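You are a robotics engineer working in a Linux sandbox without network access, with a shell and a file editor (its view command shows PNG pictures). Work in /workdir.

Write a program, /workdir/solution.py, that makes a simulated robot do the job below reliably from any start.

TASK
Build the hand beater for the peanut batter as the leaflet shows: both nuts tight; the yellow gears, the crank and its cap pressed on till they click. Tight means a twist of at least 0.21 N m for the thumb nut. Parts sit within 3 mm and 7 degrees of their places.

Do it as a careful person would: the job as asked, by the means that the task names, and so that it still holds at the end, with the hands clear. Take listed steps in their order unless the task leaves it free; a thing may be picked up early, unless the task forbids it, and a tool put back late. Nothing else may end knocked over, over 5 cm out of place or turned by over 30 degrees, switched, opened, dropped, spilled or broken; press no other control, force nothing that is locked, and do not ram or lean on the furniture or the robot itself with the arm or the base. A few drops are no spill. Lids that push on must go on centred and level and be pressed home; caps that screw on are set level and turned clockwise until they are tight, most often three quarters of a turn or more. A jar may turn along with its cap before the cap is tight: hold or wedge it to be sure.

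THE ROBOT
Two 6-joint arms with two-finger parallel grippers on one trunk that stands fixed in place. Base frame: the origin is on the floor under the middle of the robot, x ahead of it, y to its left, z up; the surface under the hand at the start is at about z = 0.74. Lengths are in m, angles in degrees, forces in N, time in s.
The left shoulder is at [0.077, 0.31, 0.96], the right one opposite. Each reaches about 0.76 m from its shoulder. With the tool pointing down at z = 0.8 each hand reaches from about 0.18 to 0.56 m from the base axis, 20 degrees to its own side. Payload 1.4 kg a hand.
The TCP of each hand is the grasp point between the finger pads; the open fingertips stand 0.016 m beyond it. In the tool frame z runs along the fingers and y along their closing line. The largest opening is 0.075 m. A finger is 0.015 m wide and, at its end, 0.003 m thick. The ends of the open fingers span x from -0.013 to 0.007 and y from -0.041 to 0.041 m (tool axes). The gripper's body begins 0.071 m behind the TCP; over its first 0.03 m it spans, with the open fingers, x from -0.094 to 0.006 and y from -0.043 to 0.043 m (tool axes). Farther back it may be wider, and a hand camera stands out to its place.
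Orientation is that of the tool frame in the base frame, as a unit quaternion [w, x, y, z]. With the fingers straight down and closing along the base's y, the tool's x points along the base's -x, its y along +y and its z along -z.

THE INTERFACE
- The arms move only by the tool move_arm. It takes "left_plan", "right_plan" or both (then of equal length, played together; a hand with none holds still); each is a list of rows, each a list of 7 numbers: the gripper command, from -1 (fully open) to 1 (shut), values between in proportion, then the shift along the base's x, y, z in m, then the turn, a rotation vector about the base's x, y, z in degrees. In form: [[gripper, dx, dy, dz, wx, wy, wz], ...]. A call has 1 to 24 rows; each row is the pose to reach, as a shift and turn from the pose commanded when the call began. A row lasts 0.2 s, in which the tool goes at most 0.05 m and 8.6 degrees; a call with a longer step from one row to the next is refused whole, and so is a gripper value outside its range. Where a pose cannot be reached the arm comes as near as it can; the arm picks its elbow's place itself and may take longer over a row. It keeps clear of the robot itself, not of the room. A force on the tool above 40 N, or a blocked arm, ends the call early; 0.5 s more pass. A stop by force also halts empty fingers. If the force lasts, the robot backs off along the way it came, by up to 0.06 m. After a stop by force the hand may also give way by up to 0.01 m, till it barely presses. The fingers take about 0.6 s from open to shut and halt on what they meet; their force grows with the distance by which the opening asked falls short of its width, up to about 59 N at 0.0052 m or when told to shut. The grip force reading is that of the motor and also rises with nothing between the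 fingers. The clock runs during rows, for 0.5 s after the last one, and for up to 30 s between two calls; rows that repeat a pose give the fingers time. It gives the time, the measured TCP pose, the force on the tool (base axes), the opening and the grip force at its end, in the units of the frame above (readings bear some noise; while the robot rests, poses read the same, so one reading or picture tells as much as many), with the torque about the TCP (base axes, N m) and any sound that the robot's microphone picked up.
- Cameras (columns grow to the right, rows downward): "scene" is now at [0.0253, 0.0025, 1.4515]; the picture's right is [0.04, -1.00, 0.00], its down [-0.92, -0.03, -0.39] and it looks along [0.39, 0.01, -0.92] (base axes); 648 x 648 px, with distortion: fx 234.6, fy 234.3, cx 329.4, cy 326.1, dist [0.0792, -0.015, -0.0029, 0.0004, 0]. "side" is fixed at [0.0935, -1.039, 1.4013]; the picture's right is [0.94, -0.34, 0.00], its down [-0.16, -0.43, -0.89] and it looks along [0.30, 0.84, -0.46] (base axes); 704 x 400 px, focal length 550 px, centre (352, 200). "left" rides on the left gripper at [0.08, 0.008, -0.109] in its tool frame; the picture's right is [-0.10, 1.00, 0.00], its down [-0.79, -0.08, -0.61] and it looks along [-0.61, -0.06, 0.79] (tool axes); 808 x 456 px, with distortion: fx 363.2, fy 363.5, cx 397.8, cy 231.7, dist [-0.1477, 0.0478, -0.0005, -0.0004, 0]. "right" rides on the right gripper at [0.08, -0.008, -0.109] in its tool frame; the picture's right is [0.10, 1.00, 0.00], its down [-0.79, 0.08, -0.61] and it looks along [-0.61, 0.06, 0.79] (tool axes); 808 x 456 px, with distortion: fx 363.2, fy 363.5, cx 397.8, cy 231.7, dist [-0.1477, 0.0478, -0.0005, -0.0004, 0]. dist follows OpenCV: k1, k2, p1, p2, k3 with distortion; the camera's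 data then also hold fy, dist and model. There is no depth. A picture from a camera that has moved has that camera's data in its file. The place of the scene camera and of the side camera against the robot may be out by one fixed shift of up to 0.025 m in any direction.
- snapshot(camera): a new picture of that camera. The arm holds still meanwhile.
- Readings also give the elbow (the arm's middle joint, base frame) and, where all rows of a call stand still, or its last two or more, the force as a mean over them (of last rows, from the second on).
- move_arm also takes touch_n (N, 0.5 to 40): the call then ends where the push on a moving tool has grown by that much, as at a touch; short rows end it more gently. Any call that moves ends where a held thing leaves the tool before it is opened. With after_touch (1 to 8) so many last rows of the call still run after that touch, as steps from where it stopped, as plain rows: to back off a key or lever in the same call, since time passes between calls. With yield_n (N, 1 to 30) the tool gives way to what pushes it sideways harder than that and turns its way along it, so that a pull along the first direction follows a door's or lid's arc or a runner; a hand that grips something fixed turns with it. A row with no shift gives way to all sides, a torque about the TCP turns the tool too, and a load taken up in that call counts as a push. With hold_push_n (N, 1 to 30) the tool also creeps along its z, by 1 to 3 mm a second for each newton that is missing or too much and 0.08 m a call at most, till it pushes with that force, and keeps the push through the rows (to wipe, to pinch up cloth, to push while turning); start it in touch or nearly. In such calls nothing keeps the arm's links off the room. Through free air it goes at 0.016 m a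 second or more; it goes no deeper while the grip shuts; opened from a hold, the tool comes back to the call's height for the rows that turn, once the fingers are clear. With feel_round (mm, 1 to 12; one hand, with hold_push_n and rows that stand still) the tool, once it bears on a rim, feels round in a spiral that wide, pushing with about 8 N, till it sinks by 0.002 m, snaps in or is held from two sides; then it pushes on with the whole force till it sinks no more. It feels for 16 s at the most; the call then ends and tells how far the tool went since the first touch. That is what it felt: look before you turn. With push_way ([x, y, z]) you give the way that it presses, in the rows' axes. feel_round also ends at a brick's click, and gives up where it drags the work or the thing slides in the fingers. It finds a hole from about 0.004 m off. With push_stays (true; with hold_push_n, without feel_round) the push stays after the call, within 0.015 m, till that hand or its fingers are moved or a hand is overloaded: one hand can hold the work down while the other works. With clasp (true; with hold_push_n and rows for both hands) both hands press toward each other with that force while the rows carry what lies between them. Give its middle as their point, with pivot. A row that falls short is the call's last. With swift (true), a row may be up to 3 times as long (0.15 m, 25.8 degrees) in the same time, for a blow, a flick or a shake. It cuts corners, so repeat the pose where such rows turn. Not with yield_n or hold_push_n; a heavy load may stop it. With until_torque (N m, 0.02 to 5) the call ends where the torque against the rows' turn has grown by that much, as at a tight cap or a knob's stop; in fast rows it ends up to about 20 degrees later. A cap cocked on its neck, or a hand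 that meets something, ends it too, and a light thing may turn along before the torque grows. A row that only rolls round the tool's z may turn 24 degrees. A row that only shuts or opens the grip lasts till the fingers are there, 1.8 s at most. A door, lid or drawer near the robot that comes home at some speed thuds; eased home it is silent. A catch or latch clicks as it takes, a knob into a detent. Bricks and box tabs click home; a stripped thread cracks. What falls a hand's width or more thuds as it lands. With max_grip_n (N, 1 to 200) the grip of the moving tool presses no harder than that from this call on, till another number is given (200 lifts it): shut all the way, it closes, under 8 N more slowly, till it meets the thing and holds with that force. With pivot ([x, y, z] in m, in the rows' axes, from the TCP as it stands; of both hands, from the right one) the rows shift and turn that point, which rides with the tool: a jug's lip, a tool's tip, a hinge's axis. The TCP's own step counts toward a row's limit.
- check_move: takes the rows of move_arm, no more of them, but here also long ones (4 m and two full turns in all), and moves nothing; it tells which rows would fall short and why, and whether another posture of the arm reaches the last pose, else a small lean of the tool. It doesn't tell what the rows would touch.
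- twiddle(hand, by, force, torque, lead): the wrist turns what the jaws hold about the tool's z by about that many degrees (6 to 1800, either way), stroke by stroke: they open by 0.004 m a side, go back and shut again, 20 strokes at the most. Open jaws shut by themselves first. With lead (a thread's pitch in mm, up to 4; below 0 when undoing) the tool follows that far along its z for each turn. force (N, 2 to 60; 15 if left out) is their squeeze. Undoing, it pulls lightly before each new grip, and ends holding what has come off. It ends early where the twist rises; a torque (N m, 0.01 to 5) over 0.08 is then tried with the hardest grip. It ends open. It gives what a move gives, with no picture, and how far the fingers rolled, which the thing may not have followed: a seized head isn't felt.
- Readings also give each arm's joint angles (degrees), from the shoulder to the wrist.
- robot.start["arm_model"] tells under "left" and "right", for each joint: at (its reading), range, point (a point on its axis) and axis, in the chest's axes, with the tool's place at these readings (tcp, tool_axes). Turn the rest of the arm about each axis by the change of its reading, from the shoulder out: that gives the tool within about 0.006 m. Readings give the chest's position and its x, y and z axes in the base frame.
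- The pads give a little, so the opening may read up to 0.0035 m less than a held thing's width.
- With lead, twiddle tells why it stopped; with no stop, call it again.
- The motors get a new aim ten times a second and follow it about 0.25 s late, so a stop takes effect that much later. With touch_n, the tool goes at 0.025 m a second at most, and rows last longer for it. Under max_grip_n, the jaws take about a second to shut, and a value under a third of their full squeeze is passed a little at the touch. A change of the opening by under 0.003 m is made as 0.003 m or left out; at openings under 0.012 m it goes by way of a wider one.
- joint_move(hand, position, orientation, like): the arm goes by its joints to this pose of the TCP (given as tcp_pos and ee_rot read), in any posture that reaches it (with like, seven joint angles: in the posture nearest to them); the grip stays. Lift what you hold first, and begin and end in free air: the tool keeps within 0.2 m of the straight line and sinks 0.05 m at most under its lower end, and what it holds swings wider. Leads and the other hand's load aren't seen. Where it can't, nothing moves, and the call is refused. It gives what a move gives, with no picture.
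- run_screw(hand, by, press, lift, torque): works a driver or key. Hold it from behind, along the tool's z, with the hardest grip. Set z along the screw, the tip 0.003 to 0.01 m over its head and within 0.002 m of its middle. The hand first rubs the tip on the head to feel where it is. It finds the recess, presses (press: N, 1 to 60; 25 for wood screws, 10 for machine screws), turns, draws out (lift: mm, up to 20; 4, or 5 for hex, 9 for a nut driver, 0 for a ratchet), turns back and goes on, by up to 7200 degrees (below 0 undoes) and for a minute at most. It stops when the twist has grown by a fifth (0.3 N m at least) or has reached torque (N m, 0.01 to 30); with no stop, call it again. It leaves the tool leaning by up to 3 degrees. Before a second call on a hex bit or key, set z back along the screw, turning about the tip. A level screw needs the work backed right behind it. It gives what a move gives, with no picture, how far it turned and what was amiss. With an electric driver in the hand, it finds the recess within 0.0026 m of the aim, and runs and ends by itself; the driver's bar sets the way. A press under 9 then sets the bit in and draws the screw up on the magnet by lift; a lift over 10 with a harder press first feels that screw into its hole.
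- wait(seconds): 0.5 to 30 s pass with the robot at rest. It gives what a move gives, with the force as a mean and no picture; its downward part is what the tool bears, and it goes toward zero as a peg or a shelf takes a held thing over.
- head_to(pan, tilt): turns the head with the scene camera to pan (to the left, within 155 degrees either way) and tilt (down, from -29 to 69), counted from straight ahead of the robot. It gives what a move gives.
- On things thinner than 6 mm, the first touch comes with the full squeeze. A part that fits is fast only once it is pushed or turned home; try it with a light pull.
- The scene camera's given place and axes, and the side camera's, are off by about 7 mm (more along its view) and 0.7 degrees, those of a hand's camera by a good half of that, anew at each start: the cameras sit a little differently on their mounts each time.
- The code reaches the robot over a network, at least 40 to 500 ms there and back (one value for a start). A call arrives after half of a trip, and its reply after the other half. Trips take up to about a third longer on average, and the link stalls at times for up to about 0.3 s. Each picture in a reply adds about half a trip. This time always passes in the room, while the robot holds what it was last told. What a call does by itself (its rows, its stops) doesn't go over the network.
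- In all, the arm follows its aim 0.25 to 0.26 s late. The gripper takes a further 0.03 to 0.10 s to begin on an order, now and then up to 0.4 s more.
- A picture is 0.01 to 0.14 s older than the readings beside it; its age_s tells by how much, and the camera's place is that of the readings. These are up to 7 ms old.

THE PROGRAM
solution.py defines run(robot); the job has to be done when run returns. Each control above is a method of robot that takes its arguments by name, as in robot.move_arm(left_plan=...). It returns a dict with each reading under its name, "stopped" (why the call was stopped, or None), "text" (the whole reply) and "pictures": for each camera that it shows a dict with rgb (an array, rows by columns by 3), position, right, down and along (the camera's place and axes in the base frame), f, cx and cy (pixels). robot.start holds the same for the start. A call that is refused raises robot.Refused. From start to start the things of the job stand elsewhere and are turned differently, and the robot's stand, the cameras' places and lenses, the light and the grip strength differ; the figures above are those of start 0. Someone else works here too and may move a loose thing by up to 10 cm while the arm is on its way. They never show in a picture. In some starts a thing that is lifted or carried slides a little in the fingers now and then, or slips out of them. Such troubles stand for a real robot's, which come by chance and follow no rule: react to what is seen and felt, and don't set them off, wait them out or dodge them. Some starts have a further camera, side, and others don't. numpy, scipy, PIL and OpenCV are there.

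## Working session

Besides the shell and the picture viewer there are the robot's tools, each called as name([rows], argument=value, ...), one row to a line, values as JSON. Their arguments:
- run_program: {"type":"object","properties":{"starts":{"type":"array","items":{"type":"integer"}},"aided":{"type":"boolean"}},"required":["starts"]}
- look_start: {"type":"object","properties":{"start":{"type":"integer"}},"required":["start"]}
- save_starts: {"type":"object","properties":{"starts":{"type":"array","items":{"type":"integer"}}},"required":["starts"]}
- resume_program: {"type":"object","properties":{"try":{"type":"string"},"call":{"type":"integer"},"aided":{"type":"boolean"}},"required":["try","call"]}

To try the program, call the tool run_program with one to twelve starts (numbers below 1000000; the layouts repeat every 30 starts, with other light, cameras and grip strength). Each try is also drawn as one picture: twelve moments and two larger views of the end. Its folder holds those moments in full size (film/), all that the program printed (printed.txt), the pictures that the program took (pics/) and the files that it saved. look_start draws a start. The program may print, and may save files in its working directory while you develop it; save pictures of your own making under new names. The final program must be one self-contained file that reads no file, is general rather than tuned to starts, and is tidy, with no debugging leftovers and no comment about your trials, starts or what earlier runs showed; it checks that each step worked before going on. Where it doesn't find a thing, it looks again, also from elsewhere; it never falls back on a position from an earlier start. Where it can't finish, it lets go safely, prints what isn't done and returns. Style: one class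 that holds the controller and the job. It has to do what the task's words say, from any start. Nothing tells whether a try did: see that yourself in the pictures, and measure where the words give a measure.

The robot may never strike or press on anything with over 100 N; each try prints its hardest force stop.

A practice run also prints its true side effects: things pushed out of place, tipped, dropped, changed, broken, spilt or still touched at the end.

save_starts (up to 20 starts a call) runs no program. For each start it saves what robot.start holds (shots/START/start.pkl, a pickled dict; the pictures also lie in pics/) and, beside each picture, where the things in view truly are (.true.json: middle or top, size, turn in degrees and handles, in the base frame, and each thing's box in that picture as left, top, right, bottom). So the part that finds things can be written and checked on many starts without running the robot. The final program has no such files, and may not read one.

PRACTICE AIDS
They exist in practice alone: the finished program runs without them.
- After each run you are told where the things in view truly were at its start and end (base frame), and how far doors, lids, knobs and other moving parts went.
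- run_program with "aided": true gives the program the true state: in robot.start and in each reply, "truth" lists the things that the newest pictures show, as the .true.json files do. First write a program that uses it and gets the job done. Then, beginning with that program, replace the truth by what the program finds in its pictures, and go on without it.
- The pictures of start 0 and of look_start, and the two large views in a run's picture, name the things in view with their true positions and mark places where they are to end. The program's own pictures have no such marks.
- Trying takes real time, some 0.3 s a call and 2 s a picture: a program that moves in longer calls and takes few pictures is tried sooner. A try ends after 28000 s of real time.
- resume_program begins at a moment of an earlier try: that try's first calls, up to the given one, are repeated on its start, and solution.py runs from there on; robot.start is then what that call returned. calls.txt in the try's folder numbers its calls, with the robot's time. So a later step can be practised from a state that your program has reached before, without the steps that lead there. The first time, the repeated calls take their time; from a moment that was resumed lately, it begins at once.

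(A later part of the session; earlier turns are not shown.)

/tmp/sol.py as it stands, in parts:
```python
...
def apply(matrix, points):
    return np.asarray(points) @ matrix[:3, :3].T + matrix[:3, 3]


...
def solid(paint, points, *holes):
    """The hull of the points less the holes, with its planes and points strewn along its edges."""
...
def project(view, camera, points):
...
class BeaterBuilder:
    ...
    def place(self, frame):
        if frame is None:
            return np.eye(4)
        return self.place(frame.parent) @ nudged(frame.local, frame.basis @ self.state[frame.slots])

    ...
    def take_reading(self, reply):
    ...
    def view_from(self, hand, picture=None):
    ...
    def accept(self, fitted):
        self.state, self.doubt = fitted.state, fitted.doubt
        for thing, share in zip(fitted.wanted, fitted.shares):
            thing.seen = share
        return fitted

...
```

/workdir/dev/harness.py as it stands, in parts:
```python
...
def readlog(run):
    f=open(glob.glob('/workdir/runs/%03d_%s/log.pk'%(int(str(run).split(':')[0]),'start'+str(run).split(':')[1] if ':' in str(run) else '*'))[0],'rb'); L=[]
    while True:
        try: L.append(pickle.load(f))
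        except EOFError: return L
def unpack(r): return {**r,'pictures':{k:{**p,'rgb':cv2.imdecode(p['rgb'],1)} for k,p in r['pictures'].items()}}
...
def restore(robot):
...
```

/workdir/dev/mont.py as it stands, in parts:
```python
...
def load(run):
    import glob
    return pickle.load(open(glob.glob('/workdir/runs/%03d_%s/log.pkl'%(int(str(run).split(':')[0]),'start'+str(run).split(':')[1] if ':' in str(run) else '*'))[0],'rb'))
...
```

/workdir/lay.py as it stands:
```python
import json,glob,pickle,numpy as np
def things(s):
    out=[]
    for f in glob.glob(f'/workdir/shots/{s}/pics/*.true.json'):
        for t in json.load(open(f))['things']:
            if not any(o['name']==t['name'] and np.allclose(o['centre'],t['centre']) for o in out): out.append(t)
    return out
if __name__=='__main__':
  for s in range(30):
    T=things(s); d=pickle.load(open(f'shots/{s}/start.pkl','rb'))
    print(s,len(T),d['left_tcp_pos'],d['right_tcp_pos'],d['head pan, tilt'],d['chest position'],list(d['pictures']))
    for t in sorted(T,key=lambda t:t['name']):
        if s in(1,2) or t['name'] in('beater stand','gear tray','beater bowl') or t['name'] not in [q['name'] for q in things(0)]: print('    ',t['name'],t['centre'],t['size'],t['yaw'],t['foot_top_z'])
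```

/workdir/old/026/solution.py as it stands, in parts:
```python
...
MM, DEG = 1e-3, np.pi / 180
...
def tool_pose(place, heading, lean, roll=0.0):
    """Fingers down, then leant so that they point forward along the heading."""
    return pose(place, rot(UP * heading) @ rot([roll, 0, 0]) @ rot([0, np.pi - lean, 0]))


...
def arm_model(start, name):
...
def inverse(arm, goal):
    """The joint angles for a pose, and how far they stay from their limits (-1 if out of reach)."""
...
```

```bash
cd /workdir && cat dev/stub.py dev/lib.py dev/exp.py dev/harness.py
```

```text
import sys; sys.path.insert(0,'/workdir/dev')
from harness import run
import os
os.environ['OPENBLAS_NUM_THREADS']='1'
import sys,glob,pickle,time,json,traceback
sys.path.insert(0,'/workdir'); sys.path.insert(0,'/workdir/dev')
_src=''.join(open(f).read() for f in sorted(glob.glob('/workdir/src/*.py')))
_fn=f'/tmp/all_{os.getpid()}.py'; open(_fn,'w').write(_src)
exec(compile(_src,_fn,'exec'))
from mont import mont,load
import lay
np.set_printoptions(precision=2,suppress=True,linewidth=200)
U=spread(1,1)
KIND={'beater stand':'stand','beater bowl':'bowl','spacer sleeve':'sleeve','gear deck':'deck','beater whisk':'whisk','small gear':'yellow gear','large gear':'blue gear','gear bridge':'bridge','thumb nut':'nut','beater crank':'crank','hub cap':'cap','gear tray':'tray','whisk tray':'tray'}
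def truepose(t):
    P=level([*t['centre'][:2],t['foot_top_z'][0]],(t['yaw']+22.5*('nut' in t['name']))*DEG)
    return P@pose((-.0235*('crank' in t['name']),0,.064*(t['name']=='beater whisk')))
def draw(view,sc=2,flip=True,line=None):
    im=cv2.resize(view.rgb,None,fx=sc,fy=sc,interpolation=cv2.INTER_CUBIC)
    tr=getattr(view,'trust',None) if line is None else None
    line=line or view.line
    for i,p in enumerate(line.pixel):
        c=(0,255,0) if tr is None or tr[i]>.4 else (255,0,255)
        cv2.circle(im,tuple(int(v) for v in np.round(((p+.5)*sc-.5)*16)),14,c,-1,cv2.LINE_AA,4)
    return im[::-1,::-1].copy() if flip else im
from harness import *
def main(B): B.build()
from lib import *
import hashlib,traceback
def key(r): return hashlib.md5(repr((r['clock'],list(r['left_tcp_pos']),list(r['right_tcp_pos']))).encode()).hexdigest()[:12]
STD=('left_','right_','chest','head','truth','pictures','text','clock','arm_model')
class Proxy:
    def __init__(s,robot): s.r=robot; s.start=robot.start; s.Refused=robot.Refused; s.n=0; s.last=robot.start; s.lastn=0; s.truth=robot.start.get('truth'); s.f=open('log.pk','wb'); s.dump('start',{},robot.start); s.verbose=True; s.npic=0
    def dump(s,name,kw,r):
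        r=dict(r); r['pictures']={k:{**p,'rgb':cv2.imencode('.png',np.asarray(p['rgb']),[cv2.IMWRITE_PNG_COMPRESSION,1])[1]} for k,p in (r.get('pictures') or {}).items()}
        pickle.dump((name,kw,r),s.f); s.f.flush()
    def tell(s,h):
        if s.verbose: print(s.line[0],'lag['+' '.join(f'{x:.1f}' for x in gap(h.local,h.aim)/U)+']',*s.line[1:])
    def __getattr__(s,name):
        def call(**kw):
            s.n+=1; r=getattr(s.r,name)(**kw); s.dump(name,kw,r)
            if r.get('truth'): s.truth=r['truth']
            if name=='snapshot': s.npic+=1
            if 'left_tcp_pos' in r:
                s.last=r; s.lastn=s.n
                extra={k:v for k,v in r.items() if (not k.startswith(STD) or k.split('_',1)[-1] not in('tcp_pos','ee_rot','ft_force','ft_torque','opening','finger_force','elbow','joint angles') and k.startswith(STD[:2])) and 'joints allow' not in k and 'mean' not in k and not k.startswith('stopped ') and v is not None}
                for h in('left','right'):
                    if s.verbose and (h+'_plan' in kw or kw.get('hand')==h):
                        rows=kw.get(h+'_plan',[[0]*7]); o={k:v for k,v in kw.items() if 'plan' not in k and k not in('push_way','pivot')}
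                        f=lambda v,n=1:' '.join(f'{x:.{n}f}' for x in v)
                        s.line=(f"   #{s.n} {h[0]} {len(rows)}r d[{f(np.array(rows[-1][1:])*[1e3,1e3,1e3,1,1,1])}] z{r[h+'_tcp_pos'][2]*1e3:.1f} F[{f(r[h+'_ft_force'],0)}] T[{f(r[h+'_ft_torque'],2)}] o{r[h+'_opening']*1e3:.1f}/{r[h+'_finger_force']:.0f}",o or '',extra or '')
            return r
        return call
def readlog(run):
    f=open(glob.glob('/workdir/runs/%03d_%s/log.pk'%(int(str(run).split(':')[0]),'start'+str(run).split(':')[1] if ':' in str(run) else '*'))[0],'rb'); L=[]
    while True:
        try: L.append(pickle.load(f))
        except EOFError: return L
def unpack(r): return {**r,'pictures':{k:{**p,'rgb':cv2.imdecode(p['rgb'],1)} for k,p in r['pictures'].items()}}
def sig(r): return np.r_[r['clock']*10,np.array([*r['left_tcp_pos'],*r['right_tcp_pos']])*1e3]
def ckname(r,n): return '/workdir/ck/%d_'%n+'_'.join('%.1f'%x for x in sig(r))+'.pkl'
def checkpoint(B,tag):
    if not isinstance(B.robot,Proxy): return
    B.take_reading(B.robot.wait(seconds=0.5)); os.makedirs('/workdir/ck',exist_ok=True)
    if os.path.exists("/workdir/ck/on"): pickle.dump({k:v for k,v in B.__dict__.items() if k!='robot'},open(ckname(B.robot.last,B.robot.n),'wb'))
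    print(f'== CK {tag} call {B.robot.n} clock {B.robot.last["clock"]} pics {B.robot.npic}',flush=True)
def adopt(robot,s=None):
    s=s or int(os.getcwd().split('start')[-1]); first=pickle.load(open(f'/workdir/shots/{s%30}/start.pkl','rb'))
    robot.start={**first,**robot.start}; B=BeaterBuilder(robot)
    T=[t for t in lay.things(s%30) if KIND[t['name']] in LANDMARKS]+[t for t in robot.start['truth'] if KIND.get(t['name']) in PARTS]
    for t in T:
        th=[x for x in B.kit if x.kind==KIND[t['name']] and x not in B.things][0]; P=truepose(t); B.anchor(th,None,P,spread([.5,.5,.2],[.05,.05,.5])); B.things.append(th); th.support=.5
        for seat in th.spec.seats:
            d=gap(P,B.place(B.stand)@seat)
            if norm(d[:2])<.036 and abs(d[2])<.015:
                th.base,th.seat,th.fast=B.stand,seat@level((0,0,0),d[5]),th.spec.clicks; B.anchor(th,B.stand,B.target(th),spread(1,[.5,.5,2]))
                th.home=truepose([u for u in lay.things(s%30) if u['name']==t['name']][0])
    for h in B.hands: B.open_to(h,h.opening)
    return B
def restore(robot):
    if 'arm_model' in robot.start and robot.start['clock']<1: return BeaterBuilder(robot)
    far=lambda f:norm(np.array(os.path.basename(f)[:-4].split('_')[1:],float)-sig(robot.start))
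    B=BeaterBuilder.__new__(BeaterBuilder); f=min(glob.glob('/workdir/ck/*_*.pkl'),key=far,default=None)
    if not f or far(f)>8: return adopt(robot)
    print('restored',f,sig(robot.start))
    B.__dict__=pickle.load(open(f,'rb')); B.robot=robot; [vars(h).setdefault('bias',np.zeros(6)) for h in B.hands]; robot.n=robot.lastn=int(os.path.basename(f).split('_')[0]); B.take_reading(robot.start)
    B.shapes=kit_shapes()
    for t in B.things: t.pieces=B.shapes[t.kind]
    for h in B.hands: h.fingers[0].pieces,h.fingers[1].pieces,h.pieces=gripper_shapes(h.side)
    return B
def f1(v,n=1): return '['+' '.join(f'{x:.{n}f}' for x in v)+']'
def truth(B,th):
    P=B.place(th); C=np.vstack([p.corners for p in th.pieces]); c=apply(P,(C.min(0)+C.max(0))/2)
    T=[t for t in B.robot.truth or [] if KIND.get(t['name'])==th.kind]
    if not T: return ''
    t=min(T,key=lambda t:norm(t['centre']-c))
    return f"true-est {f1((t['centre']-c)*1e3)} yaw {t.get('yaw')}/{yaw_of(P)/DEG:.0f} tilt {t.get('tilt')} z {f1((np.array(t['foot_top_z'])-.74)*1e3,0)} "+str({k:v for k,v in t.items() if k not in('name','centre','size','yaw','tilt','foot_top_z','box')} or '')
def note(B,a,b):
    c=b if B.state is b.state else a
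    if not hasattr(c,'view'): return
    view=c.view
    print(f'   #{B.robot.n} fit',view.camera.parent.name if view.camera.parent else 'scene',f'{a.share:.2f}/{b.share:.2f}'+' JOLT'*(c is b),' '.join(f'{w.kind[:3]}{x*100:.0f}' for w,x in zip(c.wanted,c.shares) if x==x and (w.parent is not None and w.kind!='finger' or w.kind=='stand' or x<.3)))
    view.line,view.trust=c.line,c.trust
    os.makedirs('o',exist_ok=True); cv2.imwrite(f'o/{B.robot.n}.jpg',draw(view,2,view.camera.parent is not None)[:,:,::-1],[cv2.IMWRITE_JPEG_QUALITY,80])
def tried(B,th,f,score,view):
    x=B.state; B.state=f.state
    print('   tried',th.kind,view.camera.parent.name if view.camera.parent else 'scene',f'{score:.2f} {f.share:.2f}',f1(B.place(th)[:3,3]*1e3,0),B.truth(th)[:45],f'cpu{time.process_time():.0f}'); B.state=x
BeaterBuilder.tried=tried
BeaterBuilder.checkpoint=checkpoint; BeaterBuilder.truth=truth; BeaterBuilder.note=note
def run(robot):
    import exp
    out=sys.stdout; sys.stdout=open('out.txt','w',buffering=1)
    t=time.time(); B=restore(Proxy(robot))
    try: exp.main(B)
    except Exception: print(traceback.format_exc()); print(traceback.format_exc()[-700:],file=out)
    sys.stdout=out
    print('real',int(time.time()-t),'cpu',int(time.process_time()),'calls',B.robot.n,'pics',B.robot.npic)
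def report(B,t,tag='off'):
    print(f'  >{B.robot.n}',tag,t.kind,f1(B.off_seat(t)/U if tag!='held' else B.state[t.slots]/U),B.truth(t) if B.robot.n!=B.robot.lastn else '')
BeaterBuilder.report=report
```

```bash
cd /workdir && cp dev/stub.py solution.py && cat > dev/r1.py <<'E'
from harness import *
st=pickle.load(open('/workdir/shots/0/start.pkl','rb'))
arm=arm_model(st,'right'); print(np.degrees(arm.limits))
for p in ([.40,-.25,.76],[.5,-.2,.76],[.6,-.2,.76]):
    print(p)
    for lean in (50,35,20,0,-20,-33,-45):
        print(f'{lean:4d}',''.join('#' if (s:=inverse(arm,tool_pose(p,h*DEG,lean*DEG))[1])>5*DEG else '+' if s>0 else '.' for h in range(-180,180,10)))
L=readlog('25:86')
ims=[]
for i,(n,kw,r) in enumerate(L):
    if n=='snapshot' and kw['camera']=='left' and i in (294,) : ims.append(unpack(r)['pictures']['left']['rgb'][::-1,::-1])
    if n=='snapshot' and i in (307,): ims.append(unpack(r)['pictures']['right']['rgb'][::-1,::-1])
cv2.imwrite('/workdir/v/a.png',np.hstack(ims)[:,:,::-1])
E
cd dev && python r1.py; cat lay.py | head -20; cat t6.py
```

```text
[[-148.  -88.    2.  -88.    2. -118.]
 [ 173.  118.  175.   88.  178.  118.]]
[0.4, -0.25, 0.76]
  50 ..........##################+.......
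  35 .........####################+......
  20 ........######################+.....
   0 .......########################+....
 -20 ......+#########################....
 -33 ......###########+..++##########+...
 -45 ......########..........+#######+...
[0.5, -0.2, 0.76]
  50 ..........###################.......
  35 .........+####################......
  20 ........+######################.....
   0 .......+########################....
 -20 .......#######...........+######+...
 -33 .......#####+..............#####+...
 -45 .......#####................####+...
[0.6, -0.2, 0.76]
  50 ............###############.........
  35 ............###############.........
  20 .............+###########+..........
   0 .......+.......................+....
 -20 .......##.....................##....
 -33 .......##.....................##....
 -45 .......##.....................##....
from lib import *
import io
out=sys.stdout
for s in map(int,sys.argv[1:]):
    sys.stdout=io.StringIO()
    B=BeaterBuilder(Rec(start=pickle.load(open(f'/workdir/shots/{s}/start.pkl','rb'))))
    for t in lay.things(s):
        th=[x for x in B.kit if x.kind==KIND[t['name']] and x not in B.things][0]; B.anchor(th,None,truepose(t),U); B.things.append(th); th.support=1
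    S=B.place(B.stand); o=f'{s} {S[0,3]:.3f} {S[1,3]:.3f} {yaw_of(S)/DEG:.0f}'
    for k,sp in PARTS.items():
        for seat in sp.seats:
            th=B.find(k); h=B.nearer_hand(B.place(th))
            sl,a,b=B.plan(h,th,S@seat)
            e=[B.reading_at(h,grip_pose(sp,shifted(P,UP*u),h.side,hd,*sl))[1]/DEG for P,u,hd in((B.place(th),sp.lift,a),(S@seat,max(sp.lift,sp.entry+.008),b))]
            if min(e)<5 or sl[0]>.8: o+=f' | {k[:4]} L{sl[0]/DEG:.0f} R{sl[1]/DEG:.0f} h{a/DEG:.0f},{b/DEG:.0f} s{e[0]:.0f},{e[1]:.0f}'
            if k=='nut':
                hh=B.nearer_hand(S@seat); o+=' n%d'%sum(B.reading_at(hh,grip_pose(sp,shifted(S@seat,UP*.003),hh.side,hd,30*DEG))[1]>6*DEG for hd in bearing(hh,S@seat)+np.radians(np.arange(67.5,-68,-22.5)))
            B.anchor(th,B.stand,S@seat,U)
    print(o,file=out,flush=True)cat: lay.py: No such file or directory
```

View /workdir/v/a.png

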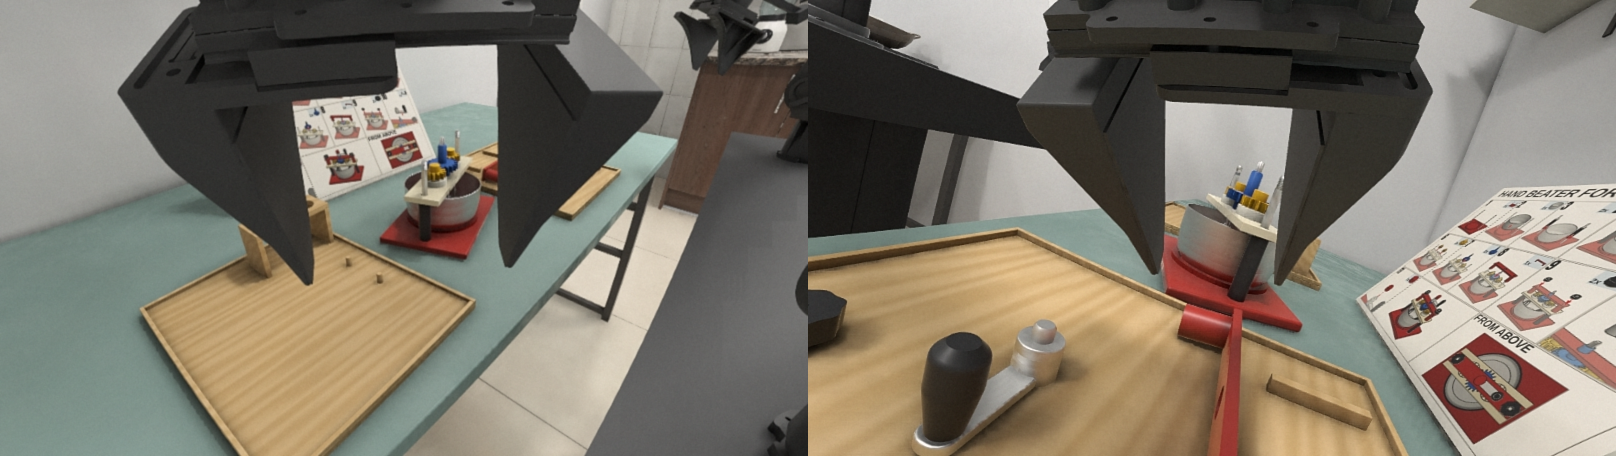

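```bash
cd /workdir && cat dev/sub.py && (cd dev && python t6.py 0 3 9 17 26 > /tmp/t6_before.txt; cat /tmp/t6_before.txt) && cat > dev/r2.py <<'E'
from harness import *
# draw guessed fixtures on pictures of run 25:86 (state from the setback checkpoint)
L=readlog('25:86')
r=L[289][2]
rb=Rec(start=unpack(r)); B=restore(rb)
print([(t.kind,None if t.home is None else t.home[:3,3].round(3)) for t in B.kit if t.kind in('whisk','sleeve','deck')])
FX={'whisk':[rod(38,-68,0,sides=12)],'sleeve':[rod(4,0,14,sides=12)],'deck':[box(x-4,x+4,-26,26,-10,0) for x in(-60,60)]}
ims=[]
for i in range(290,320):
    n,kw,r=L[i]
    if n=='snapshot':
        c=kw['camera']
        if c=='scene': continue
        h=getattr(B,c); view=B.view_from(h,unpack(r)['pictures'][c]); B.accept(B.fit(view,B.things+B.left.fingers+B.right.fingers))
        if i in(304,305,312,307):
            im=cv2.resize(view.rgb,None,fx=2,fy=2,interpolation=cv2.INTER_CUBIC)
            for t in B.kit:
                if t.kind in FX:
                    for pts in FX[t.kind]:
                        for p in project(view,B.place(view.camera),apply(t.home,solid(0,pts).spots)): cv2.circle(im,tuple(int(v) for v in (p*2+.5)),1,(0,0,255),-1)
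            ims.append(im[::-1,::-1][300:,400:1600])
    else: B.take_reading(r)
cv2.imwrite('/workdir/v/a.png',cv2.resize(np.vstack([np.hstack(ims[:2]),np.hstack(ims[2:])]),None,fx=.7,fy=.7,interpolation=cv2.INTER_AREA)[:,:,::-1])
E
cd dev && python r2.py
```

```text
def path(f): return f if '.' in f else f'/workdir/src/{f}.py'
def sub(f,a,b):
    s=open(path(f)).read()
    if s.count(a)!=1: print('MISS',f,s.count(a),a[:70]); return
    open(path(f),'w').write(s.replace(a,b))
0 0.506 0.018 -82 n7 n7
3 0.459 0.072 -91 n7 n7
9 0.504 0.038 -81 n7 n5
17 0.507 0.073 -75 n7 n5
26 0.506 0.073 -69 n7 n3
restored /workdir/ck/289_5126.0_346.5_64.8_1003.1_530.9_-206.1_921.7.pkl [5126.   346.5   64.8 1003.1  530.9 -206.1  921.7]
[('deck', array([ 0.62, -0.18,  0.76])), ('sleeve', array([0.46, 0.27, 0.75])), ('sleeve', array([0.52, 0.27, 0.75])), ('whisk', array([0.61, 0.28, 0.82])), ('whisk', array([0.61, 0.34, 0.82]))]
```

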